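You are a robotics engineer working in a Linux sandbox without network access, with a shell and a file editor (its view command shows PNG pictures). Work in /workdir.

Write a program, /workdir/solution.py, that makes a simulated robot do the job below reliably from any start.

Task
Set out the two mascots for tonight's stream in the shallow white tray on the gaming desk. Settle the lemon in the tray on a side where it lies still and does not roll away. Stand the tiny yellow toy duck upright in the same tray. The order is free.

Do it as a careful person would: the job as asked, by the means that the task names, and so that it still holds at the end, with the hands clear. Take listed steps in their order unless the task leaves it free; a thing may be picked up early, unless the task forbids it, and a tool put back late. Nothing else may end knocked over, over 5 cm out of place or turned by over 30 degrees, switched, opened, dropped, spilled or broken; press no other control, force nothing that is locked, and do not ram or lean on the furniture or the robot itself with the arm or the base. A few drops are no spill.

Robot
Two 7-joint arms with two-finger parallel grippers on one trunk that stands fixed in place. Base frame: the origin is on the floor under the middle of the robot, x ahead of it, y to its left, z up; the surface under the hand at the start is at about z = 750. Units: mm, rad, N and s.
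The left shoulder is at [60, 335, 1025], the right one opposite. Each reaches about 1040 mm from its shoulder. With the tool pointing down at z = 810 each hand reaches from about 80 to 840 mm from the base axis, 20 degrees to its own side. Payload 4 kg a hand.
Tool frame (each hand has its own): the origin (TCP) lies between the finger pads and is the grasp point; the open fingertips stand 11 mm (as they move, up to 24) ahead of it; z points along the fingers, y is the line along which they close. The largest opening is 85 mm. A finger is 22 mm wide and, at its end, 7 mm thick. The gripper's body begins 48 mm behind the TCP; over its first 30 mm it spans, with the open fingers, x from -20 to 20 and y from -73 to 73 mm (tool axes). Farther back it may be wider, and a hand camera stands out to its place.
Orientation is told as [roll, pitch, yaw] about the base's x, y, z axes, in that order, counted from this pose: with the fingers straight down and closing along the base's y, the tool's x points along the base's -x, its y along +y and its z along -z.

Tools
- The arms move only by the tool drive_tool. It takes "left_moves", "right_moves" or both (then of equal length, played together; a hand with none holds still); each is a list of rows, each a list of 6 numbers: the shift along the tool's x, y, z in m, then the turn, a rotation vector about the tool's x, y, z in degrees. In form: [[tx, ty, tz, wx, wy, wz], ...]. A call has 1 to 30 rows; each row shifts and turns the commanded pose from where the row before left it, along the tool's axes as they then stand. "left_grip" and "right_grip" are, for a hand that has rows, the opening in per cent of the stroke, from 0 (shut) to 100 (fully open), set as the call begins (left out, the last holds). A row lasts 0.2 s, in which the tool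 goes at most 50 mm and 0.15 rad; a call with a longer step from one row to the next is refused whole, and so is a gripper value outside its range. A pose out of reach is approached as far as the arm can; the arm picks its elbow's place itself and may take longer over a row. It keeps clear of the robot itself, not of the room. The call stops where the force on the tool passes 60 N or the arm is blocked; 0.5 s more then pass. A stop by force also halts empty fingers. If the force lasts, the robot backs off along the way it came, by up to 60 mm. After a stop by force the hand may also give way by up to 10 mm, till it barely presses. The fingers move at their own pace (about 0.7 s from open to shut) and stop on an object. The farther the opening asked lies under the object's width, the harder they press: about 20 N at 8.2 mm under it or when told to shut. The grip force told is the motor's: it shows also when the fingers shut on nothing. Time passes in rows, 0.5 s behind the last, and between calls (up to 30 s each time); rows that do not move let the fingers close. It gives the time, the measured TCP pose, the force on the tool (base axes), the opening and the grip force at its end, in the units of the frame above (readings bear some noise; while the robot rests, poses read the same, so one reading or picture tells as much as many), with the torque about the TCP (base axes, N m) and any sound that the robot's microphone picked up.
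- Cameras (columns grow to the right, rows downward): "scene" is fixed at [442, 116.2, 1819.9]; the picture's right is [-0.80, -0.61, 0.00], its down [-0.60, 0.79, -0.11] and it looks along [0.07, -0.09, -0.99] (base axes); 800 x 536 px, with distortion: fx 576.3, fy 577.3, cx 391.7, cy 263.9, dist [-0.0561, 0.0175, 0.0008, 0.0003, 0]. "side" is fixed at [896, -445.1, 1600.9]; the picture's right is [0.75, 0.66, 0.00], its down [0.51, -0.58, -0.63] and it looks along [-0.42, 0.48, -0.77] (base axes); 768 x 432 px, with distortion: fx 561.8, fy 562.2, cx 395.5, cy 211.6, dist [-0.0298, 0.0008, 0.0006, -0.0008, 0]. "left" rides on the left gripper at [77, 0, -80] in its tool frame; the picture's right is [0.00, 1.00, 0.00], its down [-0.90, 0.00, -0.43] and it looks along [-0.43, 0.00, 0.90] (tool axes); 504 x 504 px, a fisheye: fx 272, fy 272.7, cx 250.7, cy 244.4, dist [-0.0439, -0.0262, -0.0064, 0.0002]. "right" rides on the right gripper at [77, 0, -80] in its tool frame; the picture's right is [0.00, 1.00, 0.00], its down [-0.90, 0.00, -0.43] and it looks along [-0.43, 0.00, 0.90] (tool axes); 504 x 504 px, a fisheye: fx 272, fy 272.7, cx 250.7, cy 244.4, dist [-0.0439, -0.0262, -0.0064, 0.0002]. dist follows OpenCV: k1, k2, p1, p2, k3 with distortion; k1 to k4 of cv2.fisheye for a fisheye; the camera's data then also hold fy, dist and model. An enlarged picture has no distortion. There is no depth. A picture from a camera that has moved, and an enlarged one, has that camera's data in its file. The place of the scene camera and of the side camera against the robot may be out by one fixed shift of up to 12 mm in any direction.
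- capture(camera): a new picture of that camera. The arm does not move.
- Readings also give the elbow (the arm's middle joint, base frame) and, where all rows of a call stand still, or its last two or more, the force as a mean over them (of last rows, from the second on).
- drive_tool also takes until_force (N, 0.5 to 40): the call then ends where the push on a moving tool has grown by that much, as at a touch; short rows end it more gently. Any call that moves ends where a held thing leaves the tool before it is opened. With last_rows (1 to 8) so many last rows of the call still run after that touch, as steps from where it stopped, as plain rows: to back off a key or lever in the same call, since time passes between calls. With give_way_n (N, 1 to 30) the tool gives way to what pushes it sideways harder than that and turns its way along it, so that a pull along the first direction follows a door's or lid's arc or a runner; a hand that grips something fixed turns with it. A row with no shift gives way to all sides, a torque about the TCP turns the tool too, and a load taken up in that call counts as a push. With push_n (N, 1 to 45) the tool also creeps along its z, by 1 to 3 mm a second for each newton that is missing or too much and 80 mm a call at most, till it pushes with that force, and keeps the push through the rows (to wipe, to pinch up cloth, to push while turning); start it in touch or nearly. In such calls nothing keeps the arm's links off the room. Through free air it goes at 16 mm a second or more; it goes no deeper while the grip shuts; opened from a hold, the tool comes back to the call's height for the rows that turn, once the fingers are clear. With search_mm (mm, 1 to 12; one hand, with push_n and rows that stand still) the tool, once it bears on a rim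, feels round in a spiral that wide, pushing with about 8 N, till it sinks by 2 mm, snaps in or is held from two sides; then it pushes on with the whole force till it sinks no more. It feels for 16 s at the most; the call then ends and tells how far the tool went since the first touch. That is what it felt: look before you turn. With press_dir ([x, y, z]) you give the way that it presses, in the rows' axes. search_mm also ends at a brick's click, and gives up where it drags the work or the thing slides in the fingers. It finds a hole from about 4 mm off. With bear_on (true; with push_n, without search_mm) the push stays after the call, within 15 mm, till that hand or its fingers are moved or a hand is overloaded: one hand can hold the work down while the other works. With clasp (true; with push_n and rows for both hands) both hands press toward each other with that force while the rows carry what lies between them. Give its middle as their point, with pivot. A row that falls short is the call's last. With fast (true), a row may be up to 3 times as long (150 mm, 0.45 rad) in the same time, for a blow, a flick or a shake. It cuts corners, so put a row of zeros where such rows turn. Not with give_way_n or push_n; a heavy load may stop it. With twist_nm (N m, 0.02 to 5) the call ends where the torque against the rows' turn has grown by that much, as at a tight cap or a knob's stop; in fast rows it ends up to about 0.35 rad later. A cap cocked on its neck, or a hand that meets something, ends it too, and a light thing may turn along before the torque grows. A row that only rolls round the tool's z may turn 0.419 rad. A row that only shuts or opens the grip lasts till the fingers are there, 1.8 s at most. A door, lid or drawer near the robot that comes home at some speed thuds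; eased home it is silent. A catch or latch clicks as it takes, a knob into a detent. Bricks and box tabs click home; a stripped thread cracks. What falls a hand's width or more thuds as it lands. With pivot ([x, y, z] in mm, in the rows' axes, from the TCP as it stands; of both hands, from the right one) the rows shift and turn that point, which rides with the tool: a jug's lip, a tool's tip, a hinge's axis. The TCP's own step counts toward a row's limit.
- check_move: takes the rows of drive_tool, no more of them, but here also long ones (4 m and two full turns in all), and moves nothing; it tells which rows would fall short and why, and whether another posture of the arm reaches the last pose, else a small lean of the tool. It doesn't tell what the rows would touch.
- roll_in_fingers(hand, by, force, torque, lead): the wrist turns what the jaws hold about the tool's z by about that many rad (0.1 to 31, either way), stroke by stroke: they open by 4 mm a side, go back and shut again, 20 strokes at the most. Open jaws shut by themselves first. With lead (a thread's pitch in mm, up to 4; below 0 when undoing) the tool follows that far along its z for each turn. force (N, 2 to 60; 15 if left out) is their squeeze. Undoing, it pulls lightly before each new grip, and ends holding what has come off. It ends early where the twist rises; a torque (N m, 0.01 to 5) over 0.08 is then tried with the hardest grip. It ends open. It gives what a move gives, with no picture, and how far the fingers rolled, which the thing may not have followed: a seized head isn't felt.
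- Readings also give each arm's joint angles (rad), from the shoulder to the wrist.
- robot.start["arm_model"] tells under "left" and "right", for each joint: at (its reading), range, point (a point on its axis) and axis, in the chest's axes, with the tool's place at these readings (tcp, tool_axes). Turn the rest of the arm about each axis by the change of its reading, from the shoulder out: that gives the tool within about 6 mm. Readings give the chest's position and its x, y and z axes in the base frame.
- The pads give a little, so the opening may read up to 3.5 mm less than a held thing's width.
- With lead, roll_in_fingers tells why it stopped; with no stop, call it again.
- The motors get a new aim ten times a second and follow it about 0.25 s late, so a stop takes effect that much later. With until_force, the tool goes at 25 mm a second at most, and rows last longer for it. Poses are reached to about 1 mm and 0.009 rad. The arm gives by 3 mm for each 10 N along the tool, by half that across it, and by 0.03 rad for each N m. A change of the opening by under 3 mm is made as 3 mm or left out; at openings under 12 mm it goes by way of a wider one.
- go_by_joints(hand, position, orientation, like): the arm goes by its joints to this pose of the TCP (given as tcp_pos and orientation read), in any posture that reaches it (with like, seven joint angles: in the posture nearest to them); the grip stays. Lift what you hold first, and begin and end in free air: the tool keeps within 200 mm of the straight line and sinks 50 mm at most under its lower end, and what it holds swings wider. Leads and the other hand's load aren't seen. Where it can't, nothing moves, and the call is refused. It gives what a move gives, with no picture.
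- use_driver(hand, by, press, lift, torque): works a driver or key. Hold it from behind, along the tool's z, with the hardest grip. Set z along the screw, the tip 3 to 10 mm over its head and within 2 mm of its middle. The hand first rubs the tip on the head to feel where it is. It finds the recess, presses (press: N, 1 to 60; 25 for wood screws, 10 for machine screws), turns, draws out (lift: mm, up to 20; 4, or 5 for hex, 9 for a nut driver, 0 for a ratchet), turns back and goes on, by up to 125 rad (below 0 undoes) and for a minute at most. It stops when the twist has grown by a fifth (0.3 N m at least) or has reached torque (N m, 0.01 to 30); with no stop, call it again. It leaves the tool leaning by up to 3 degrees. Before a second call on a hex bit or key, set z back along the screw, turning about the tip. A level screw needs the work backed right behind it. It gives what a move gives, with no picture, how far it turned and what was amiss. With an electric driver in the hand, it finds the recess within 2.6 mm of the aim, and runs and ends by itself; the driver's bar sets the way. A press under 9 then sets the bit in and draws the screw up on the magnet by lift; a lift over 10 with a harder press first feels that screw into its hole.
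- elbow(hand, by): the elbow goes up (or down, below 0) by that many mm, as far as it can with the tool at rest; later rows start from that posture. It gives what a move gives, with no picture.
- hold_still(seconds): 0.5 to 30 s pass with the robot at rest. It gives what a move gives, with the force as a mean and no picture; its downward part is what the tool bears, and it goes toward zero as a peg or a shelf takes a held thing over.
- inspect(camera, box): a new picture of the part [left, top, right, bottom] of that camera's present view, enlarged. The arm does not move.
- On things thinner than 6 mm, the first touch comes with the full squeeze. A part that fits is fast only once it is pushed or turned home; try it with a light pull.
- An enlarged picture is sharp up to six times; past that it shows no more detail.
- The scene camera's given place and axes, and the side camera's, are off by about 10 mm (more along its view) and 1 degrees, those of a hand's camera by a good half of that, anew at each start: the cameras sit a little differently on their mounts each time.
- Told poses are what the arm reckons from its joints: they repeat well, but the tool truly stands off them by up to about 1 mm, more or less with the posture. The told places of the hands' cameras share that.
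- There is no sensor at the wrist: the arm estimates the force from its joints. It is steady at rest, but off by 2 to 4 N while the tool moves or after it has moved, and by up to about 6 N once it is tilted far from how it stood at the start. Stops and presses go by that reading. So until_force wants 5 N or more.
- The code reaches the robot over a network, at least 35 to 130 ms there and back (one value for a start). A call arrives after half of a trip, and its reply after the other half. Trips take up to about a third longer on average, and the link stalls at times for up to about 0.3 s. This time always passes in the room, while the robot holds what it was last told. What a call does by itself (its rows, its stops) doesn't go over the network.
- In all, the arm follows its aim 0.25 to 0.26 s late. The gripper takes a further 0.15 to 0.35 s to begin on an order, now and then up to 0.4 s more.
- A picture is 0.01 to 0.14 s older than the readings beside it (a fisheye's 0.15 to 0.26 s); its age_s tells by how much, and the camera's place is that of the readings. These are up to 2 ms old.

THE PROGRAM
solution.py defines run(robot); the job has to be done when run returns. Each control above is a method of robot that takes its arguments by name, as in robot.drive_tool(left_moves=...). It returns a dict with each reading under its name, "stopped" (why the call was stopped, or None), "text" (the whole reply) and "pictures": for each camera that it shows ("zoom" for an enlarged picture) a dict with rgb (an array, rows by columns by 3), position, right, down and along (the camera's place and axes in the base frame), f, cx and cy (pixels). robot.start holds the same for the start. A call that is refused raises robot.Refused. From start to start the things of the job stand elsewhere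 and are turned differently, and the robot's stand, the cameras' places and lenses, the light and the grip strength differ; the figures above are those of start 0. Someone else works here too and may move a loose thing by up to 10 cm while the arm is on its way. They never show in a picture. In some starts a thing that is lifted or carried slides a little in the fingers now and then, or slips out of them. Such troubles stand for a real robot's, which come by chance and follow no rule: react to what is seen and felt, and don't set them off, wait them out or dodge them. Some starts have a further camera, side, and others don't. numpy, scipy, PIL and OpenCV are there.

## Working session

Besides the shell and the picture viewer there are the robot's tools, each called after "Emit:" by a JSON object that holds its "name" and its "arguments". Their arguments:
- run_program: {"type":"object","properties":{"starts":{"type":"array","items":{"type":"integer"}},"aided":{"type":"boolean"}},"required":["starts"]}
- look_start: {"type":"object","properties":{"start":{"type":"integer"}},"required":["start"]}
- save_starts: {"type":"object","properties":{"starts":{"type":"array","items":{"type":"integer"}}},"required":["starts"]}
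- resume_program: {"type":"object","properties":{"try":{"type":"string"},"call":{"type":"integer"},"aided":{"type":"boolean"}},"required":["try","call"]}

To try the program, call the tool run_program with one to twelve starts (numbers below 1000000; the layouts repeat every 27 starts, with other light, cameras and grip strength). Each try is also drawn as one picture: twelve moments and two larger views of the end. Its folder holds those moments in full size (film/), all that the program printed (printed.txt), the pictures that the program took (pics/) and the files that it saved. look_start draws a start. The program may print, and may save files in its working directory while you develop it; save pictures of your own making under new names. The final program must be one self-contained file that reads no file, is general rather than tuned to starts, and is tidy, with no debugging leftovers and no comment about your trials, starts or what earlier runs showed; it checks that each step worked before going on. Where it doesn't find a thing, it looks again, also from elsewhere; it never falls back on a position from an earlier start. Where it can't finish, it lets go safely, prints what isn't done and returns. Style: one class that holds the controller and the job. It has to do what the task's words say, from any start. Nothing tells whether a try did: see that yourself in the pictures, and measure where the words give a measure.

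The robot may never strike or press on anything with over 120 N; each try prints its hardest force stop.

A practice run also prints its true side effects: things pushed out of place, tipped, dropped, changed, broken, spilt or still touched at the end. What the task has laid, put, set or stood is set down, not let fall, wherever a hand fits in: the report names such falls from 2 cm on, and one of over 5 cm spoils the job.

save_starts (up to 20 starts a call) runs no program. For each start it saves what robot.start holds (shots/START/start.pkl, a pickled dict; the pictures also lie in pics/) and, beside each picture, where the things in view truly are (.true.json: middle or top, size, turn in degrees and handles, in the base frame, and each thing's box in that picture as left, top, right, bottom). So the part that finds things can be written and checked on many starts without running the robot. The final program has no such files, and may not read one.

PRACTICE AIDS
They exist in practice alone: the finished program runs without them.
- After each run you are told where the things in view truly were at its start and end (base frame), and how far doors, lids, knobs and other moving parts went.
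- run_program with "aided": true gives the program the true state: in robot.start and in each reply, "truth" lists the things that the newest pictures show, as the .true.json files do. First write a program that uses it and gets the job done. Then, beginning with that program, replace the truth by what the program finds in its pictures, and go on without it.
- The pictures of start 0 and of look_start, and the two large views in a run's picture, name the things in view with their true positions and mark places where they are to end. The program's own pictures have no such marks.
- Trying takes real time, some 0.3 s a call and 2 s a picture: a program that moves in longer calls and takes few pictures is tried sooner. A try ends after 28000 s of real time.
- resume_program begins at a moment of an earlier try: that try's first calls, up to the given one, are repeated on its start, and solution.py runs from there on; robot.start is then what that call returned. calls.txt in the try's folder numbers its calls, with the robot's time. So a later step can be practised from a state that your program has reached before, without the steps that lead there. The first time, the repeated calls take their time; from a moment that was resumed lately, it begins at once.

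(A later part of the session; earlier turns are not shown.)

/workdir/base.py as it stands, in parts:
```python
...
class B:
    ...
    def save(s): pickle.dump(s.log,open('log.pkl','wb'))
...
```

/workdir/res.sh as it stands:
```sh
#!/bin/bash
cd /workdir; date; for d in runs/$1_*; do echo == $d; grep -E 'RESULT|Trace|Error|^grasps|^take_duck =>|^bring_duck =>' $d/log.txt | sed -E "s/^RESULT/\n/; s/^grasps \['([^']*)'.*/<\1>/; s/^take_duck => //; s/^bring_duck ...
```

Emit:
{"name": "run_program", "arguments": {"starts": [54,55,56,57], "aided": true}}

```text
start 54: the program ran to its end; ended at 536 s after 393 calls; force stops 0; side effects: none; picture: runs/028_start54/film.png
truly, at the start (base frame, mm): lemon middle [468.0, -309.0, 778.0], turned -76.0 degrees; badge blanks tray top [390.0, -110.0, 753.0], turned -90.0 degrees; toy duck middle [778.0, 284.0, 862.0], turned 16.0 degrees; monitor mono key middle [585.0, 194.0, 790.0], slid to -0.0 (shut 0.0, open 3.0); headphone level knob middle [644.0, 201.0, 808.0], turned to 40.0 degrees (shut 0.0, open 270.0); monitor volume knob middle [604.0, 262.0, 803.0], turned to 90.0 degrees (shut 0.0, open 270.0); stream pad desk key middle [450.0, 148.0, 772.0], slid to -0.0 (shut 0.0, open 3.0); stream pad intro key middle [452.0, 174.0, 772.0], slid to -0.0 (shut 0.0, open 3.0); stream pad booth key middle [448.0, 121.0, 772.0], slid to -0.0 (shut 0.0, open 3.0); stream pad live key middle [454.0, 200.0, 772.0], slid to -0.0 (shut 0.0, open 3.0); stream pad break key middle [446.0, 95.0, 772.0], slid to -0.0 (shut 0.0, open 3.0); stream pad cam one key middle [424.0, 149.0, 772.0], slid to -0.0 (shut 0.0, open 3.0); stream pad clip key middle [426.0, 176.0, 772.0], slid to -0.0 (shut 0.0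, open 3.0); stream pad cam two key middle [422.0, 123.0, 772.0], slid to -0.0 (shut 0.0, open 3.0); stream pad mute key middle [428.0, 202.0, 772.0], slid to -0.0 (shut 0.0, open 3.0); stream pad end key middle [444.0, 68.0, 772.0], slid to -0.0 (shut 0.0, open 3.0)
truly, at the end (base frame, mm): lemon middle [468.0, -309.0, 778.0], turned -76.0 degrees; badge blanks tray top [392.0, -112.0, 753.0], turned -90.0 degrees; toy duck middle [436.0, -106.0, 766.0], turned 101.0 degrees; stream pad booth key middle [448.0, 121.0, 772.0], slid to -0.0 (shut 0.0, open 3.0); stream pad break key middle [446.0, 95.0, 772.0], slid to -0.0 (shut 0.0, open 3.0); stream pad cam two key middle [422.0, 123.0, 772.0], slid to -0.0 (shut 0.0, open 3.0); stream pad chat key middle [420.0, 97.0, 772.0], slid to -0.0 (shut 0.0, open 3.0); stream pad desk key middle [450.0, 148.0, 772.0], slid to -0.0 (shut 0.0, open 3.0); stream pad end key middle [444.0, 68.0, 772.0], slid to -0.0 (shut 0.0, open 3.0); stream pad cam one key middle [424.0, 149.0, 772.0], slid to -0.0 (shut 0.0, open 3.0); wireless mouse middle [427.0, -535.0, 773.0], turned -115.0 degrees; stream pad ads key middle [418.0, 70.0, 772.0], slid to -0.0 (shut 0.0, open 3.0); stream pad intro key middle [452.0, 174.0, 772.0], slid to -0.0 (shut 0.0, open 3.0); stream pad clip key middle [426.0, 176.0, 772.0], slid to -0.0 (shut 0.0, open 3.0); stream pad live key middle [454.0, 200.0, 772.0], slid to -0.0 (shut 0.0, open 3.0); stream key pad middle [408.0, 138.0, 758.0], turned -94.0 degrees
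truly, parts that move: monitor mono key slides from 0 (shut) to 3 (open) mm: -0 at the start, -0 to -0 on the way, -0 at the end; headphone level knob turns from 0 (shut) to 270 (open) degrees: 40 at the start, 40 to 40 on the way, 40 at the end; monitor volume knob turns from 0 (shut) to 270 (open) degrees: 90 at the start, 90 to 90 on the way, 90 at the end; stream pad desk key slides from 0 (shut) to 3 (open) mm: -0 at the start, -0 to -0 on the way, -0 at the end; stream pad intro key slides from 0 (shut) to 3 (open) mm: -0 at the start, -0 to -0 on the way, -0 at the end; stream pad booth key slides from 0 (shut) to 3 (open) mm: -0 at the start, -0 to -0 on the way, -0 at the end; stream pad live key slides from 0 (shut) to 3 (open) mm: -0 at the start, -0 to -0 on the way, -0 at the end; stream pad break key slides from 0 (shut) to 3 (open) mm: -0 at the start, -0 to -0 on the way, -0 at the end
The duck did not arrive in the fingers; looking for it again.
The duck did not arrive in the fingers; looking for it again.
The duck did not arrive in the fingers; looking for it again.

start 55: the program ran to its end; ended at 70 s after 73 calls; force stops 0; side effects: duck tipped; toy duck was let fall 5 cm into its place; picture: runs/028_start55/film.png
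truly, at the start (base frame, mm): lemon middle [447.0, -328.0, 778.0], turned 65.0 degrees; badge blanks tray top [390.0, -110.0, 753.0], turned -90.0 degrees; toy duck middle [771.0, 346.0, 862.0], turned -34.0 degrees; monitor mono key middle [585.0, 194.0, 790.0], slid to -0.0 (shut 0.0, open 3.0); headphone level knob middle [644.0, 201.0, 808.0], turned to 40.0 degrees (shut 0.0, open 270.0); stream pad desk key middle [450.0, 148.0, 772.0], slid to -0.0 (shut 0.0, open 3.0); stream pad intro key middle [452.0, 174.0, 772.0], slid to -0.0 (shut 0.0, open 3.0); stream pad booth key middle [448.0, 121.0, 772.0], slid to -0.0 (shut 0.0, open 3.0); monitor volume knob middle [604.0, 262.0, 803.0], turned to 90.0 degrees (shut 0.0, open 270.0); stream pad live key middle [454.0, 200.0, 772.0], slid to -0.0 (shut 0.0, open 3.0); stream pad break key middle [446.0, 95.0, 772.0], slid to -0.0 (shut 0.0, open 3.0); stream pad cam one key middle [424.0, 149.0, 772.0], slid to -0.0 (shut 0.0, open 3.0); stream pad clip key middle [426.0, 176.0, 772.0], slid to -0.0 (shut 0.0, open 3.0); stream pad cam two key middle [422.0, 123.0, 772.0], slid to -0.0 (shut 0.0, open 3.0); stream pad end key middle [444.0, 68.0, 772.0], slid to -0.0 (shut 0.0, open 3.0); stream pad mute key middle [428.0, 202.0, 772.0], slid to -0.0 (shut 0.0, open 3.0)
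truly, at the end (base frame, mm): lemon middle [447.0, -328.0, 778.0], turned 65.0 degrees; badge blanks tray top [390.0, -110.0, 753.0], turned -90.0 degrees; toy duck middle [787.0, 119.0, 757.0], turned -38.0 degrees; stream pad booth key middle [448.0, 121.0, 772.0], slid to -0.0 (shut 0.0, open 3.0); stream pad break key middle [446.0, 95.0, 772.0], slid to -0.0 (shut 0.0, open 3.0); stream pad cam two key middle [422.0, 123.0, 772.0], slid to -0.0 (shut 0.0, open 3.0); stream pad chat key middle [420.0, 97.0, 772.0], slid to -0.0 (shut 0.0, open 3.0); stream pad desk key middle [450.0, 148.0, 772.0], slid to -0.0 (shut 0.0, open 3.0); stream pad end key middle [444.0, 68.0, 772.0], slid to -0.0 (shut 0.0, open 3.0); stream pad cam one key middle [424.0, 149.0, 772.0], slid to -0.0 (shut 0.0, open 3.0); stream pad ads key middle [418.0, 70.0, 772.0], slid to -0.0 (shut 0.0, open 3.0); wireless mouse middle [427.0, -535.0, 773.0], turned -115.0 degrees; stream pad intro key middle [452.0, 174.0, 772.0], slid to -0.0 (shut 0.0, open 3.0); stream pad clip key middle [426.0, 176.0, 772.0], slid to -0.0 (shut 0.0, open 3.0); stream pad live key middle [454.0, 200.0, 772.0], slid to -0.0 (shut 0.0, open 3.0); stream key pad middle [408.0, 138.0, 758.0], turned -94.0 degrees
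truly, parts that move: monitor mono key slides from 0 (shut) to 3 (open) mm: -0 at the start, -0 to -0 on the way, -0 at the end; headphone level knob turns from 0 (shut) to 270 (open) degrees: 40 at the start, 40 to 40 on the way, 40 at the end; stream pad desk key slides from 0 (shut) to 3 (open) mm: -0 at the start, -0 to -0 on the way, -0 at the end; stream pad intro key slides from 0 (shut) to 3 (open) mm: -0 at the start, -0 to -0 on the way, -0 at the end; stream pad booth key slides from 0 (shut) to 3 (open) mm: -0 at the start, -0 to -0 on the way, -0 at the end; monitor volume knob turns from 0 (shut) to 270 (open) degrees: 90 at the start, 90 to 90 on the way, 90 at the end; stream pad live key slides from 0 (shut) to 3 (open) mm: -0 at the start, -0 to -0 on the way, -0 at the end; stream pad break key slides from 0 (shut) to 3 (open) mm: -0 at the start, -0 to -0 on the way, -0 at the end

start 56: the program ran to its end; ended at 327 s after 265 calls; force stops 0; side effects: none; picture: runs/028_start56/film.png
truly, at the start (base frame, mm): lemon middle [405.0, -450.0, 778.0], turned 145.0 degrees; badge blanks tray top [340.0, -160.0, 753.0], turned -90.0 degrees; toy duck middle [743.0, 256.0, 862.0], turned 72.0 degrees; midi keyboard c three key middle [512.0, -370.0, 777.0], turned to -0.0 degrees (shut 0.0, open 4.0); midi keyboard d three key middle [507.0, -391.0, 777.0], turned to -0.0 degrees (shut 0.0, open 4.0); midi keyboard c sharp three key middle [533.0, -381.0, 783.0], turned to -0.0 degrees (shut 0.0, open 4.0); midi keyboard d sharp three key middle [533.0, -400.0, 783.0], turned to -0.0 degrees (shut 0.0, open 4.0); midi keyboard e three key middle [512.0, -411.0, 777.0], turned to -0.0 degrees (shut 0.0, open 4.0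); monitor mono key middle [535.0, 144.0, 790.0], slid to -0.0 (shut 0.0, open 3.0); midi keyboard f three key middle [512.0, -428.0, 777.0], turned to -0.0 degrees (shut 0.0, open 4.0); stream pad desk key middle [400.0, 98.0, 772.0], slid to -0.0 (shut 0.0, open 3.0); stream pad booth key middle [398.0, 71.0, 772.0], slid to -0.0 (shut 0.0, open 3.0); midi keyboard f sharp three key middle [533.0, -440.0, 783.0], turned to -0.0 degrees (shut 0.0, open 4.0); stream pad intro key middle [402.0, 124.0, 772.0], slid to -0.0 (shut 0.0, open 3.0); stream pad break key middle [396.0, 45.0, 772.0], slid to -0.0 (shut 0.0, open 3.0); headphone level knob middle [594.0, 151.0, 808.0], turned to 40.0 degrees (shut 0.0, open 270.0)
truly, at the end (base frame, mm): lemon middle [405.0, -450.0, 778.0], turned 145.0 degrees; badge blanks tray top [340.0, -160.0, 753.0], turned -90.0 degrees; toy duck middle [375.0, -163.0, 766.0], turned -49.0 degrees; midi keyboard g three key middle [507.0, -449.0, 777.0], turned to -0.0 degrees (shut 0.0, open 4.0); midi keyboard a three key middle [507.0, -469.0, 777.0], turned to -0.0 degrees (shut 0.0, open 4.0); midi keyboard f three key middle [512.0, -428.0, 777.0], turned to -0.0 degrees (shut 0.0, open 4.0); monitor mono key middle [535.0, 144.0, 790.0], slid to -0.0 (shut 0.0, open 3.0); midi keyboard g sharp three key middle [533.0, -459.0, 783.0], turned to -0.0 degrees (shut 0.0, open 4.0); midi keyboard f sharp three key middle [533.0, -440.0, 783.0], turned to -0.0 degrees (shut 0.0, open 4.0); midi keyboard e three key middle [512.0, -411.0, 777.0], turned to -0.0 degrees (shut 0.0, open 4.0); midi keyboard b three key middle [512.0, -490.0, 777.0], turned to -0.0 degrees (shut 0.0, open 4.0); midi keyboard a sharp three key middle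 [533.0, -479.0, 783.0], turned to -0.0 degrees (shut 0.0, open 4.0); midi keyboard d three key middle [507.0, -391.0, 777.0], turned to -0.0 degrees (shut 0.0, open 4.0); midi keyboard c four key middle [512.0, -507.0, 777.0], turned to -0.0 degrees (shut 0.0, open 4.0); midi keyboard d sharp three key middle [533.0, -400.0, 783.0], turned to -0.0 degrees (shut 0.0, open 4.0); stream pad intro key middle [402.0, 124.0, 772.0], slid to -0.0 (shut 0.0, open 3.0)
truly, parts that move: midi keyboard c three key turns from 0 (shut) to 4 (open) degrees: -0 at the start, -0 to -0 on the way, -0 at the end; midi keyboard d three key turns from 0 (shut) to 4 (open) degrees: -0 at the start, -0 to -0 on the way, -0 at the end; midi keyboard c sharp three key turns from 0 (shut) to 4 (open) degrees: -0 at the start, -0 to -0 on the way, -0 at the end; midi keyboard d sharp three key turns from 0 (shut) to 4 (open) degrees: -0 at the start, -0 to -0 on the way, -0 at the end; midi keyboard e three key turns from 0 (shut) to 4 (open) degrees: -0 at the start, -0 to -0 on the way, -0 at the end; monitor mono key slides from 0 (shut) to 3 (open) mm: -0 at the start, -0 to -0 on the way, -0 at the end; midi keyboard f three key turns from 0 (shut) to 4 (open) degrees: -0 at the start, -0 to -0 on the way, -0 at the end; stream pad desk key slides from 0 (shut) to 3 (open) mm: -0 at the start, -0 to -0 on the way, -0 at the end

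start 57: the program ran to its end; ended at 409 s after 288 calls; force stops 0; side effects: duck was dropped, not set down; picture: runs/028_start57/film.png
truly, at the start (base frame, mm): lemon middle [312.0, -234.0, 778.0], turned -66.0 degrees; badge blanks tray top [340.0, -110.0, 753.0], turned -90.0 degrees; toy duck middle [701.0, 316.0, 862.0], turned 170.0 degrees; desk microphone middle [428.0, 405.0, 947.0], turned -28.0 degrees; monitor volume knob middle [554.0, 262.0, 803.0], turned to 90.0 degrees (shut 0.0, open 270.0); monitor mono key middle [535.0, 194.0, 790.0], slid to -0.0 (shut 0.0, open 3.0); headphone level knob middle [594.0, 201.0, 808.0], turned to 40.0 degrees (shut 0.0, open 270.0); monitor mute key middle [517.0, 322.0, 790.0], slid to -0.0 (shut 0.0, open 3.0); input trim knob middle [576.0, 332.0, 808.0], turned to 130.0 degrees (shut 0.0, open 270.0); monitor controller middle [575.0, 265.0, 781.0], turned -82.0 degrees; stream pad live key middle [404.0, 200.0, 772.0], slid to -0.0 (shut 0.0, open 3.0); smoked glass jar middle [358.0, 280.0, 800.0], turned -90.0 degrees; stream pad intro key middle [402.0, 174.0, 772.0], slid to -0.0 (shut 0.0, open 3.0); stream pad mute key middle [378.0, 202.0, 772.0], slid to -0.0 (shut 0.0, open 3.0); stream pad desk key middle [400.0, 148.0, 772.0], slid to -0.0 (shut 0.0, open 3.0); interface gain knob middle [680.0, 280.0, 829.0], turned to 0.0 degrees (shut 0.0, open 270.0)
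truly, at the end (base frame, mm): lemon middle [312.0, -234.0, 778.0], turned -66.0 degrees; badge blanks tray top [340.0, -110.0, 753.0], turned -90.0 degrees; toy duck middle [388.0, -104.0, 766.0], turned 112.0 degrees; midi keyboard d four key middle [507.0, -478.0, 777.0], turned to -0.0 degrees (shut 0.0, open 4.0); midi keyboard c four key middle [512.0, -457.0, 777.0], turned to -0.0 degrees (shut 0.0, open 4.0); midi keyboard b three key middle [512.0, -440.0, 777.0], turned to -0.0 degrees (shut 0.0, open 4.0); midi keyboard a three key middle [507.0, -419.0, 777.0], turned to -0.0 degrees (shut 0.0, open 4.0); midi keyboard c sharp four key middle [533.0, -468.0, 783.0], turned to -0.0 degrees (shut 0.0, open 4.0); midi keyboard a sharp three key middle [533.0, -429.0, 783.0], turned to -0.0 degrees (shut 0.0, open 4.0); midi keyboard g three key middle [507.0, -399.0, 777.0], turned to -0.0 degrees (shut 0.0, open 4.0); midi keyboard e four key middle [512.0, -499.0, 777.0], turned to -0.0 degrees (shut 0.0, open 4.0); midi keyboard d sharp four key middle [533.0, -488.0, 783.0], turned to -0.0 degrees (shut 0.0, open 4.0); midi keyboard g sharp three key middle [533.0, -409.0, 783.0], turned to -0.0 degrees (shut 0.0, open 4.0); midi keyboard f four key middle [512.0, -516.0, 777.0], turned to -0.0 degrees (shut 0.0, open 4.0); stream pad booth key middle [398.0, 121.0, 772.0], slid to -0.0 (shut 0.0, open 3.0); midi keyboard f sharp three key middle [533.0, -390.0, 783.0], turned to -0.0 degrees (shut 0.0, open 4.0)
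truly, parts that move: monitor volume knob turns from 0 (shut) to 270 (open) degrees: 90 at the start, 90 to 90 on the way, 90 at the end; monitor mono key slides from 0 (shut) to 3 (open) mm: -0 at the start, -0 to -0 on the way, -0 at the end; headphone level knob turns from 0 (shut) to 270 (open) degrees: 40 at the start, 40 to 40 on the way, 40 at the end; monitor mute key slides from 0 (shut) to 3 (open) mm: -0 at the start, -0 to -0 on the way, -0 at the end; input trim knob turns from 0 (shut) to 270 (open) degrees: 130 at the start, 130 to 130 on the way, 130 at the end; stream pad live key slides from 0 (shut) to 3 (open) mm: -0 at the start, -0 to -0 on the way, -0 at the end; stream pad intro key slides from 0 (shut) to 3 (open) mm: -0 at the start, -0 to -0 on the way, -0 at the end; stream pad mute key slides from 0 (shut) to 3 (open) mm: -0 at the start, -0 to -0 on the way, -0 at the end
```

```bash
cd /workdir && ./res.sh 028 | grep -v '^$'; grep -v '^ *\. ' runs/028_start55/log.txt | tail -14; grep -n -A22 'RESULT drop 1' runs/028_start57/log.txt | grep -v '^[0-9]*- *\. ' | head -5; tail -32 runs/028_start57/log.txt | cut -c1-170
```

```text
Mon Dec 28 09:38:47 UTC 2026
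== runs/028_start54
<34 sl 35 (0,0) lift 0> held  
 drop 0 at [364.4 338. 131. ] -> last seen [333.2 311.8 5. ] tilt 105 <14 sl 0 (8,0) lift 0> held BT <49 sl 55 (0,0) lift 0> held BT  
 True calls 49 140 secs 130 [43.7 5.4 13. ] tilt 0 <-63 sl 0 (-3,0) lift 0> held  
 drop 1 at [295. 176.6 63. ] -> last seen [282.4 194.7 27. ] tilt 105 <-0 sl 0 (3,0) lift 0> held BT <49 sl 55 (0,0) lift 0> held BF <85 sl 0 (-8,0) lift 0> held BF <91 sl 0 (-3,0) lift 0> held BF <79 sl 0 (-3,0) lift 0> held BT <50 sl 55 (0,0) lift 0> held BT  
 True calls 175 392 secs 290 [43.9 5.5 13. ] tilt 0 
== runs/028_start55
<39 sl 35 (0,0) lift 0> changed <34 sl 35 (0,0) lift 0> held  
 drop 0 at [349.1 234.9 69.8] -> last seen [399.4 230.8 4. ] tilt 96 grasps []  
 False calls 60 71 secs 6 [400.4 229.2 4. ] tilt 96 
== runs/028_start56
<34 sl 35 (0,0) lift 0> held  
 drop 0 at [365.7 307.2 103.1] -> last seen [387.7 325.6 4. ] tilt 90 <68 sl 0 (-3,0) lift 0> held BT <50 sl 55 (0,0) lift 0> held BT  
 True calls 47 141 secs 119 [44.6 2. 13. ] tilt 0 <-29 sl 0 (3,0) lift 0> held  
 drop 1 at [371.5 340.3 131. ] -> last seen [-43.6 38.1 7. ] tilt 107 <107 sl 0 (-6,0) lift 0> changed <106 sl 0 (-6,0) lift 0> held BT <51 sl 55 (0,0) lift 0> held BT  
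 True calls 176 264 secs 111 [36.3 -1. 13. ] tilt 0 
== runs/028_start57
<34 sl 35 (0,0) lift 0> held  
 drop 0 at [378.4 342.5 131. ] -> last seen [412.6 350.5 4. ] tilt 96 <83 sl 0 (-8,-5) lift 57> held BT <50 sl 55 (0,0) lift 0> held BT  
 True calls 47 145 secs 130 [47.9 5.4 13. ] tilt 0 <37 sl 0 (3,0) lift 0> held  
 drop 1 at [369.5 345.1 131. ] -> last seen [368.6 323.5 4. ] tilt 96 <70 sl 0 (3,0) lift 0> held BT <56 sl 55 (0,0) lift 0> held BT  
 True calls 183 287 secs 177 [49.6 5.7 13. ] tilt 0 
028_start54 sag (10, 244) mic 28@69 speaker 33@63 mixer 0@70 laptop -4@196 pad 22@201
028_start55 sag (4, 58) cable 39@22 lid 32@51 speaker 28@33 mixer 35@52 laptop 23@52
028_start56 sag (8, 261) mic 21@65 lid 21@74 speaker 18@38 mixer 17@69 laptop 12@78 pad 27@77
028_start57 sag (11, 125) mic 15@2 cable 39@23 lid 28@218 speaker 5@70 mixer 9@212 laptop 12@222 pad 22@221
  see 45 left duck [768.3 318.1 857.2] yaw -122 tilt 1 crown 87 ERR [-0.8  0.3  0.2] true tilt 0
  feel_down left
  feel_down => True
take_duck => held
find_tray left
find_tray => (array([ 387.6, -111.8,  753. ]), np.float64(0.2))
RESULT drop 0 at [349.1 234.9  69.8] -> last seen [399.4 230.8   4. ] tilt 96
locate left
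  see 65 left duck None
  see 67 scene duck [796.2 120.4 758. ] yaw -19 tilt 92 crown -109 ERR [ 9.6 -3.9  0.2] true tilt 96
  see 71 left duck [787.1 123.4 758.2] yaw -20 tilt 94 crown -111 ERR [ 0.3 -1.   0.3] true tilt 96
locate => True
grasps []
RESULT      False calls 60 71 secs 6 [400.4 229.2   4. ] tilt 96
189:RESULT drop 1 at [369.5 345.1 131. ] -> last seen [368.6 323.5   4. ] tilt 96
190-locate left
191-  see 186 left duck None
192-  see 189 scene duck [718.2 213.3 758. ] yaw -73 tilt 94 crown -164 ERR [ 7.1 -5.   0. ] true tilt 96
195-  see 194 left duck None
  feel_down left
    . 262 dr l t371 [356.  -99.2 774.9] q [ 0.3  1.1 -0.3  1.7 -1.   0.9  2.6] F [1.  2.4 1.4] w 39.3 0.5 stopped in row 11 (left hand): the force on the tool changed by 
  feel_down => True
  . 263 dr l t371 [355.8 -99.3 775.8] q [ 0.3  1.1 -0.3  1.7 -1.   0.9  2.6] F [-0.3  1.4  0.1] w 39.3 0.0 
  . 264 dr l t372 [355.9 -99.4 776.9] q [ 0.3  1.1 -0.3  1.7 -1.   0.9  2.6] F [-0.4  1.   2.2] w 20.1 40.9 
take_duck => held
bring_duck
  . 265 dr l t374 [355.8 -99.1 797.5] q [ 0.3  1.  -0.3  1.7 -1.   0.9  2.5] F [-0.5  0.6 -0.1] w 20.1 41.1 
  . 266 go l t376 [ 359.2 -100.2  797.9] q [ 0.7  1.  -0.1  1.2 -0.4  1.3  2. ] F [-0.7  1.1  0.3] w 20.1 40.4 
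  . 267 go l t378 [ 362.8 -101.   798.4] q [ 1.   1.   0.1  1.1 -0.1  1.3  1.9] F [0.7 0.3 0.4] w 20.1 40.6 
  . 268 go l t381 [ 365.8 -102.4  797.8] q [ 1.   0.9 -0.3  1.5  0.8  1.   1.4] F [ 0.4 -0.4  0. ] w 20.1 40.8 
  . 269 go l t385 [ 369.4 -103.4  798.5] q [ 1.   0.8 -0.3  2.   1.8  0.7  0.7] F [ 0.3 -0.5 -0.3] w 20.1 40.4 
  see 274 left duck None
  . 275 go l t388 [ 369.8 -103.8  793.8] q [ 1.   0.8 -0.3  2.   1.8  0.7  0.6] F [-0.3  1.1 -0.6] w 20.1 40.4 
  feel_down left
    . 276 dr l t389 [ 369.  -103.6  785. ] q [ 1.   0.8 -0.3  2.   1.8  0.7  0.6] F [ 0.3  0.1 -0.7] w 19.6 40.9 
    . 277 dr l t392 [ 369.4 -103.8  778.7] q [ 1.   0.8 -0.3  2.   1.9  0.7  0.6] F [ 0.9 -0.1  0.5] w 19.6 40.7 stopped in row 13 (left hand): the force on the tool chan
  feel_down => True
  . 278 dr l t393 [ 369.6 -104.   779.6] q [ 1.   0.8 -0.3  2.   1.9  0.7  0.6] F [ 0.9  0.4 -0.6] w 19.6 40.3 
  . 279 dr l t394 [ 369.7 -104.1  779.8] q [ 1.   0.8 -0.3  2.   1.9  0.7  0.6] F [ 0.9  0.3 -0.6] w 34.0 0.0 
  . 280 dr l t396 [351.8 -97.7 820.7] q [ 1.   0.7 -0.3  2.1  1.7  0.7  0.7] F [ 0.4  0.4 -1.3] w 34.0 0.0 
bring_duck => True
find_tray left
  . 282 dr l t400 [341.7 -92.6 870.8] q [ 1.   0.6 -0.4  2.1  1.5  0.7  0.9] F [ 0.5  0.3 -1. ] w 34.0 0.1 
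  . 283 go l t402 [ 368.  -100.3  894.3] q [ 1.   0.6 -0.4  1.6  0.8  1.   1.4] F [1.  0.5 0.2] w 34.0 0.0 
  . 284 go l t405 [ 393.8 -109.4  917.8] q [ 0.8  0.7 -0.3  1.3  0.2  1.2  2.1] F [ 0.6  0.5 -0.6] w 34.0 0.0 
find_tray => (array([ 338.4, -109.7,  753. ]), np.float64(-0.0))
standing_duck left
  see 287 left duck [ 386.1 -103.6  758. ] yaw 22 tilt 1 crown 4 ERR [ 0.3  1.3 -3. ] true tilt 0
standing_duck => 47.695248230624784
RESULT      True calls 183 287 secs 177 [49.6  5.7 13. ] tilt 0
. 288 go l t409 [ 450.5  110.3 1029.9] q [ 0.2  0.4 -0.5  1.5  0.2  1.3  2.5] F [0.6 1.3 0.5] w 34.0 0.0 
```

```bash
cd /workdir && ls runs/028_start57/pics/*.png | tail -8; ls runs/028_start57/film; sed -n 186,262p runs/028_start57/log.txt | sed -E 's/ q \[[^]]*\]//' | cut -c1-150
```

```text
runs/028_start57/pics/309_left.png
runs/028_start57/pics/310_zoom.png
runs/028_start57/pics/311_zoom.png
runs/028_start57/pics/312_zoom.png
runs/028_start57/pics/313_zoom.png
runs/028_start57/pics/324_left.png
runs/028_start57/pics/325_left.png
runs/028_start57/pics/327_zoom.png
00_0s.png
01_24s.png
02_46s.png
03_63s.png
04_87s.png
05_113s.png
06_147s.png
07_190s.png
08_228s.png
09_270s.png
10_345s.png
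11_409s.png
  . 180 go l t226 [546.6  60.4 924.5] F [ 0.  -0.3  0.6] w 0.0 32.4 
  . 181 go l t228 [ 393.7 -110.2  918.4] F [0.5 1.  0.5] w 0.0 31.9 
find_tray => (array([ 339.2, -109.5,  753. ]), np.float64(0.1))
RESULT drop 1 at [369.5 345.1 131. ] -> last seen [368.6 323.5   4. ] tilt 96
locate left
  see 186 left duck None
  see 189 scene duck [718.2 213.3 758. ] yaw -73 tilt 94 crown -164 ERR [ 7.1 -5.   0. ] true tilt 96
  . 190 go l t233 [520.6  27.7 899.7] F [ 0.8  0.  -0.8] w 0.0 32.5 
  . 191 go l t235 [647.2 165.3 880.6] F [ 1.1 -0.6  0.1] w 0.0 32.3 
  see 194 left duck None
  . 195 dr l t238 [637.9 159.5 925.5] F [ 1.3 -0.7 -1. ] w 0.0 32.4 
  . 196 go l t240 [682.  189.7 910.9] F [1.  0.3 1.1] w 0.0 32.2 
  . 197 go l t242 [725.3 220.6 895.7] F [ 0.7  1.2 -0.3] w 0.0 32.3 
  see 199 left duck [710.8 219.2 758. ] yaw -74 tilt 92 crown -164 ERR [-0.4  0.8  0.2] true tilt 96
locate => True
grasps ['hd 70 sl 0 sh (3, 0) lift 0', 'hd 52 sl 0 sh (-3, 0) lift 0']
take_duck
  . 200 dr l t246 [725.3 219.9 940.4] F [0.1 1.2 0.2] w 0.0 33.0 
  . 201 go l t249 [710.5 222.8 870.1] F [-0.3  0.2  0.1] w 0.0 32.3 
  . 202 dr l t250 [710.3 222.2 854. ] F [ 0.2 -0.5  0.3] w 0.0 32.1 
  . 203 dr l t251 [710.2 222.2 854. ] F [ 0.3 -0.5  0.3] w 40.0 0.2 
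  see 205 left duck [710.9 218.6 758.9] yaw -73 tilt 91 crown -163 ERR [-0.3  0.1  1. ] true tilt 96
  . 206 dr l t254 [710.3 222.2 810.6] F [1.2 0.3 0.4] w 40.0 0.1 
  see 208 left duck [711.2 218.4 758.4] yaw -72 tilt 92 crown -163 ERR [0.  0.  0.4] true tilt 96
  . 209 dr l t256 [711.7 221.5 780.1] F [0.3 0.2 1.4] w 40.0 0.0 
  see 211 left duck [711.6 218.6 758.5] yaw -72 tilt 95 crown -164 ERR [0.4 0.3 0.4] true tilt 96
  . 212 dr l t257 [710.3 222.1 778.7] F [1.5 0.1 0.9] w 40.0 0.0 
  feel_down left
    . 213 dr l t260 [711.9 221.7 772.1] F [1.6 1.  1.3] w 40.0 0.1 stopped in row 13 (left hand): the force on the tool changed by as much as 
  feel_down => True
  . 214 dr l t261 [711.5 221.9 773.2] F [2.6 0.7 0.8] w 39.6 0.2 
  . 215 dr l t262 [711.5 221.5 774. ] F [-0.5  0.7  2.5] w 20.1 40.6 
take_duck => held
bring_duck
  . 216 dr l t264 [711.  221.5 815. ] F [-0.5  1.4  0.2] w 20.1 40.7 
  . 217 dr l t265 [711.6 221.8 869.9] F [ 0.4  0.5 -0.6] w 20.1 40.6 
  . 218 go l t267 [538.7  51.9 870.1] F [1.2 0.1 0.2] w 20.1 40.6 
  . 219 dr l t270 [538.6  50.6 815.7] F [-0.3  0.3  0.5] w 20.1 40.5 
  . 220 go l t271 [538.7  50.5 815.8] F [-0.3  0.3  0.4] w 20.1 40.7 
  . 221 go l t283 [455.    8.3 816.2] F [0.5 0.6 0.1] w 19.6 41.3 
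  . 222 go l t284 [431.4 -26.6 797.4] F [0.5 1.5 0.7] w 19.6 40.5 
  . 223 go l t293 [390.3 -69.6 796.9] F [0.2 1.  0.2] w 19.6 41.0 
  . 224 go l t302 [ 349.6 -112.3  796.5] F [-0.9  0.3  0.5] w 19.6 40.8 
  see 226 left duck [ 347.9 -105.9  780.9] yaw 162 tilt 98 crown 70 ERR [-1.4  0.4 -0.4] true tilt 96
  . 227 go l t311 [ 349.4 -114.3  793.8] F [-0.4  1.   0.3] w 19.6 40.6 
  . 228 go l t320 [ 348.6 -116.1  791.7] F [-0.3  0.7  0.4] w 19.6 41.1 
  feel_down left
    . 229 dr l t321 [ 348.9 -116.2  783.8] F [0.4 0.5 1. ] w 19.6 41.1 
    . 230 dr l t324 [ 348.6 -115.7  777.1] F [-0.4  0.6  0.4] w 19.6 40.5 stopped in row 12 (left hand): the force on the tool changed by as much as 
  feel_down => True
  . 231 dr l t325 [ 348.5 -115.8  778.2] F [0.3 0.2 0.4] w 19.6 41.1 
  . 232 dr l t326 [ 348.5 -115.9  778.2] F [0.4 0.2 0.4] w 34.0 0.1 
  . 233 dr l t328 [ 348.4 -115.7  823.3] F [-0.2  0.6  0.1] w 34.0 0.0 
bring_duck => True
find_tray left
  . 235 dr l t331 [ 348.3 -115.8  870.8] F [-0.9 -0.2  1.2] w 34.0 0.1 
  . 236 go l t345 [ 394.2 -109.8  918.3] F [0.1 0.3 0.5] w 34.0 0.0 
find_tray => (array([ 338.5, -109.7,  753. ]), np.float64(0.1))
standing_duck left
  see 240 left duck [ 349.6 -109.4  760. ] yaw 147 tilt 90 crown 56 ERR [-0.4  0.9 -0.9] true tilt 96
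standing_duck => None
locate left
  see 243 left duck [ 349.5 -109.4  760.4] yaw 146 tilt 91 crown 56 ERR [-0.5  0.9 -0.5] true tilt 96
  . 244 go l t349 [ 404.5 -109.8  898.7] F [ 0.5 -0.1  0.3] w 34.0 0.0 
  see 246 left duck [ 349.3 -109.   760.3] yaw 147 tilt 91 crown 56 ERR [-0.6  1.3 -0.5] true tilt 96
locate => True
grasps ['hd 56 sl 55 sh (0, 0) lift 0', 'hd 56 sl 0 sh (-3, 0) lift 0']
take_duck
  . 247 dr l t353 [ 404.1 -109.1  943.3] F [0.2 0.1 1. ] w 34.0 0.0 
  . 248 go l t355 [398.9 -88.7 918.9] F [0.4 0.7 0.2] w 34.0 0.1 
  . 249 go l t357 [393.9 -67.8 894.2] F [-0.4  0.6 -0.3] w 34.0 0.1 
  . 250 go l t359 [389.1 -46.5 870.3] F [-0.3  0.6  0.2] w 34.0 0.2 
  . 251 dr l t361 [388.4 -46.6 823.9] F [-0.2  2.4  0.5] w 34.0 0.0 
  . 252 dr l t362 [388.4 -46.6 823.9] F [-0.2  2.4  0.6] w 39.3 0.0 
  see 254 left duck [ 349.  -110.5  760.7] yaw 146 tilt 94 crown 55 ERR [-0.9 -0.3 -0.4] true tilt 96
  . 255 dr l t365 [368.4 -77.8 799.9] F [-0.5  0.5 -0.1] w 39.3 0.0 
  see 257 left duck [ 349.3 -110.2  761.3] yaw 146 tilt 93 crown 55 ERR [-0.6  0.1  0.3] true tilt 96
```

```bash
cd /workdir && grep -E '\. (220|221|222|223|224|227|228|236) ' runs/028_start57/log.txt | cut -c1-110; cd runs/028_start57/pics && python3 -c "
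from PIL import Image, ImageDraw
names=['309_left','310_zoom','324_left','327_zoom']
W=400
im=Image.new('RGB',(W*4,W))
for i,n in enumerate(names):
    a=Image.open(n+'.png').convert('RGB'); a.thumbnail((W,W))
    ImageDraw.Draw(a).text((4,4),n,fill=(255,0,0))
    im.paste(a,((i%4)*W,(i//4)*W))
im.save('/workdir/v/s.png')
"; cd /workdir; grep -rl "dropped, not set" --include=*.txt --include=*.md . | head
```

```text
  . 220 go l t271 [538.7  50.5 815.8] q [ 0.4  0.8 -0.3  1.4  0.2  0.9  1.2] F [-0.3  0.3  0.4] w 20.1 40.7 
  . 221 go l t283 [455.    8.3 816.2] q [ 0.5  0.7 -0.3  1.6  0.2  0.8 -2.7] F [0.5 0.6 0.1] w 19.6 41.3 
  . 222 go l t284 [431.4 -26.6 797.4] q [ 0.6  0.8 -0.3  1.6  0.3  0.8 -2.8] F [0.5 1.5 0.7] w 19.6 40.5 
  . 223 go l t293 [390.3 -69.6 796.9] q [ 0.6  0.9 -0.5  1.5  0.5  0.9  0.1] F [0.2 1.  0.2] w 19.6 41.0 
  . 224 go l t302 [ 349.6 -112.3  796.5] q [ 0.6  0.9 -0.7  1.5  0.7  1.   2.9] F [-0.9  0.3  0.5] w 19.6 40.8
  . 227 go l t311 [ 349.4 -114.3  793.8] q [ 0.7  0.9 -0.5  1.5  0.5  0.9  0.2] F [-0.4  1.   0.3] w 19.6 40.6
  . 228 go l t320 [ 348.6 -116.1  791.7] q [ 0.9  0.8 -0.2  1.5  0.2  0.8 -2.6] F [-0.3  0.7  0.4] w 19.6 41.1
  . 236 go l t345 [ 394.2 -109.8  918.3] q [ 0.7  0.7 -0.3  1.3  0.2  1.2  2.1] F [0.1 0.3 0.5] w 34.0 0.0 
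```

View /workdir/v/s.png

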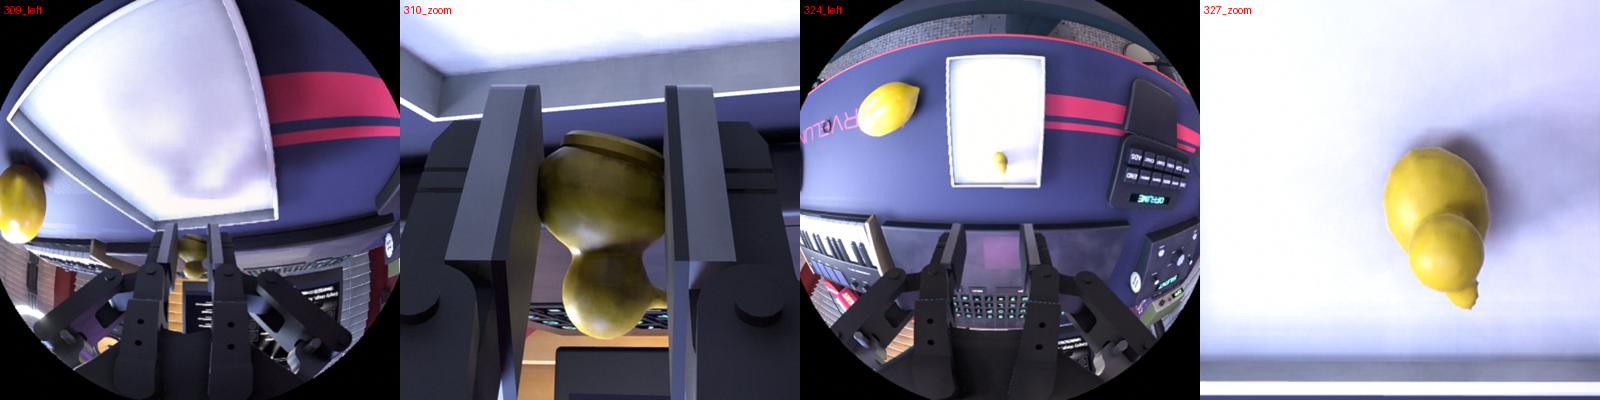

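```bash
cd /workdir && printf 'def run(robot):\n    robot.hold_still(seconds=1)\n' > solution.py; sed -n '40,47p;143,147p' runs/028_start57/calls.txt; sed -n '1,60p' runs/028_start57/log.txt | grep -n -B8 'RESULT drop 0' | cut -c1-150
```

```text
40 42.1 s drive_tool
41 44.0 s drive_tool
42 46.0 s hold_still
43 47.4 s drive_tool
44 49.3 s go_by_joints
45 51.1 s go_by_joints
46 51.2 s capture
47 51.8 s capture
143 181.7 s capture
144 182.3 s capture
145 182.4 s inspect
146 183.0 s capture
147 183.1 s inspect
40-. 39 dr l t41 [716.1 234.2 884.2] q [ 0.2  0.8 -0.3  1.4  1.   0.8  1.5] F [0.7 0.1 1.3] w 17.7 40.9 
41-. 40 dr l t42 [716.1 234.2 884.3] q [ 0.2  0.8 -0.3  1.4  1.   0.8  1.5] F [0.7 0.2 1.2] w 44.9 0.0 
42-. 41 dr l t44 [716.1 234.2 884.3] q [ 0.2  0.8 -0.3  1.4  1.   0.8  1.5] F [0.7 0.2 1.2] w 0.0 32.7 
43-find_tray left
44-  . 43 dr l t47 [707.5 228.9 929.1] q [ 0.2  0.7 -0.3  1.4  0.9  0.9  1.6] F [0.7 0.  0.2] w 0.0 33.2 
45-  . 44 go l t49 [550.3  59.1 923.4] q [ 0.5  0.6 -0.3  1.5  0.6  1.   1.8] F [ 0.9 -0.8  0. ] w 0.0 33.0 
46-  . 45 go l t51 [ 393.8 -109.4  918. ] q [ 0.8  0.7 -0.3  1.3  0.2  1.2  2.1] F [ 0.4 -0.4 -0.6] w 0.0 32.8 
47-find_tray => (array([ 338.7, -109.5,  753. ]), np.float64(0.2))
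48:RESULT drop 0 at [378.4 342.5 131. ] -> last seen [412.6 350.5   4. ] tilt 96
```

Emit:
{"name": "resume_program", "arguments": {"try": "runs/028_start57", "call": 47, "aided": true}}

```text
start 57: the program ran to its end; ended at 53 s after 1 calls; force stops 0; side effects: duck tipped; duck was dropped, not set down; toy duck was let fall 11 cm into its place; picture: runs/029_start57/film.png
truly, at the start (base frame, mm): lemon middle [312.0, -234.0, 778.0], turned -66.0 degrees; badge blanks tray top [340.0, -110.0, 753.0], turned -90.0 degrees; toy duck middle [701.0, 316.0, 862.0], turned 170.0 degrees; desk microphone middle [428.0, 405.0, 947.0], turned -28.0 degrees; monitor volume knob middle [554.0, 262.0, 803.0], turned to 90.0 degrees (shut 0.0, open 270.0); monitor mono key middle [535.0, 194.0, 790.0], slid to -0.0 (shut 0.0, open 3.0); headphone level knob middle [594.0, 201.0, 808.0], turned to 40.0 degrees (shut 0.0, open 270.0); monitor mute key middle [517.0, 322.0, 790.0], slid to -0.0 (shut 0.0, open 3.0); input trim knob middle [576.0, 332.0, 808.0], turned to 130.0 degrees (shut 0.0, open 270.0); monitor controller middle [575.0, 265.0, 781.0], turned -82.0 degrees; stream pad live key middle [404.0, 200.0, 772.0], slid to -0.0 (shut 0.0, open 3.0); smoked glass jar middle [358.0, 280.0, 800.0], turned -90.0 degrees; stream pad intro key middle [402.0, 174.0, 772.0], slid to -0.0 (shut 0.0, open 3.0); stream pad mute key middle [378.0, 202.0, 772.0], slid to -0.0 (shut 0.0, open 3.0); stream pad desk key middle [400.0, 148.0, 772.0], slid to -0.0 (shut 0.0, open 3.0); interface gain knob middle [680.0, 280.0, 829.0], turned to 0.0 degrees (shut 0.0, open 270.0)
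truly, at the end (base frame, mm): lemon middle [312.0, -234.0, 778.0], turned -66.0 degrees; badge blanks tray top [340.0, -110.0, 753.0], turned -90.0 degrees; toy duck middle [751.0, 242.0, 757.0], turned 63.0 degrees; badge blanks tray middle [340.0, -110.0, 756.0], turned -90.0 degrees; stream pad end key middle [394.0, 68.0, 772.0], slid to -0.0 (shut 0.0, open 3.0); stream pad ads key middle [368.0, 70.0, 772.0], slid to -0.0 (shut 0.0, open 3.0); stream pad break key middle [396.0, 95.0, 772.0], slid to -0.0 (shut 0.0, open 3.0); stream pad chat key middle [370.0, 97.0, 772.0], slid to -0.0 (shut 0.0, open 3.0); midi keyboard d four key middle [507.0, -478.0, 777.0], turned to -0.0 degrees (shut 0.0, open 4.0); midi keyboard c four key middle [512.0, -457.0, 777.0], turned to -0.0 degrees (shut 0.0, open 4.0); laptop record key middle [602.0, -142.0, 774.0], slid to -0.0 (shut 0.0, open 3.0); midi keyboard b three key middle [512.0, -440.0, 777.0], turned to -0.0 degrees (shut 0.0, open 4.0); midi keyboard a three key middle [507.0, -419.0, 777.0], turned to -0.0 degrees (shut 0.0, open 4.0); laptop space bar middle [602.0, -62.0, 774.0], slid to -0.0 (shut 0.0, open 3.0); midi keyboard c sharp four key middle [533.0, -468.0, 783.0], turned to -0.0 degrees (shut 0.0, open 4.0); midi keyboard a sharp three key middle [533.0, -429.0, 783.0], turned to -0.0 degrees (shut 0.0, open 4.0)
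truly, parts that move: monitor volume knob turns from 0 (shut) to 270 (open) degrees: 90 at the start, 90 to 90 on the way, 90 at the end; monitor mono key slides from 0 (shut) to 3 (open) mm: -0 at the start, -0 to -0 on the way, -0 at the end; headphone level knob turns from 0 (shut) to 270 (open) degrees: 40 at the start, 40 to 40 on the way, 40 at the end; monitor mute key slides from 0 (shut) to 3 (open) mm: -0 at the start, -0 to -0 on the way, -0 at the end; input trim knob turns from 0 (shut) to 270 (open) degrees: 130 at the start, 130 to 130 on the way, 130 at the end; stream pad live key slides from 0 (shut) to 3 (open) mm: -0 at the start, -0 to -0 on the way, -0 at the end; stream pad intro key slides from 0 (shut) to 3 (open) mm: -0 at the start, -0 to -0 on the way, -0 at the end; stream pad mute key slides from 0 (shut) to 3 (open) mm: -0 at the start, -0 to -0 on the way, -0 at the end
```

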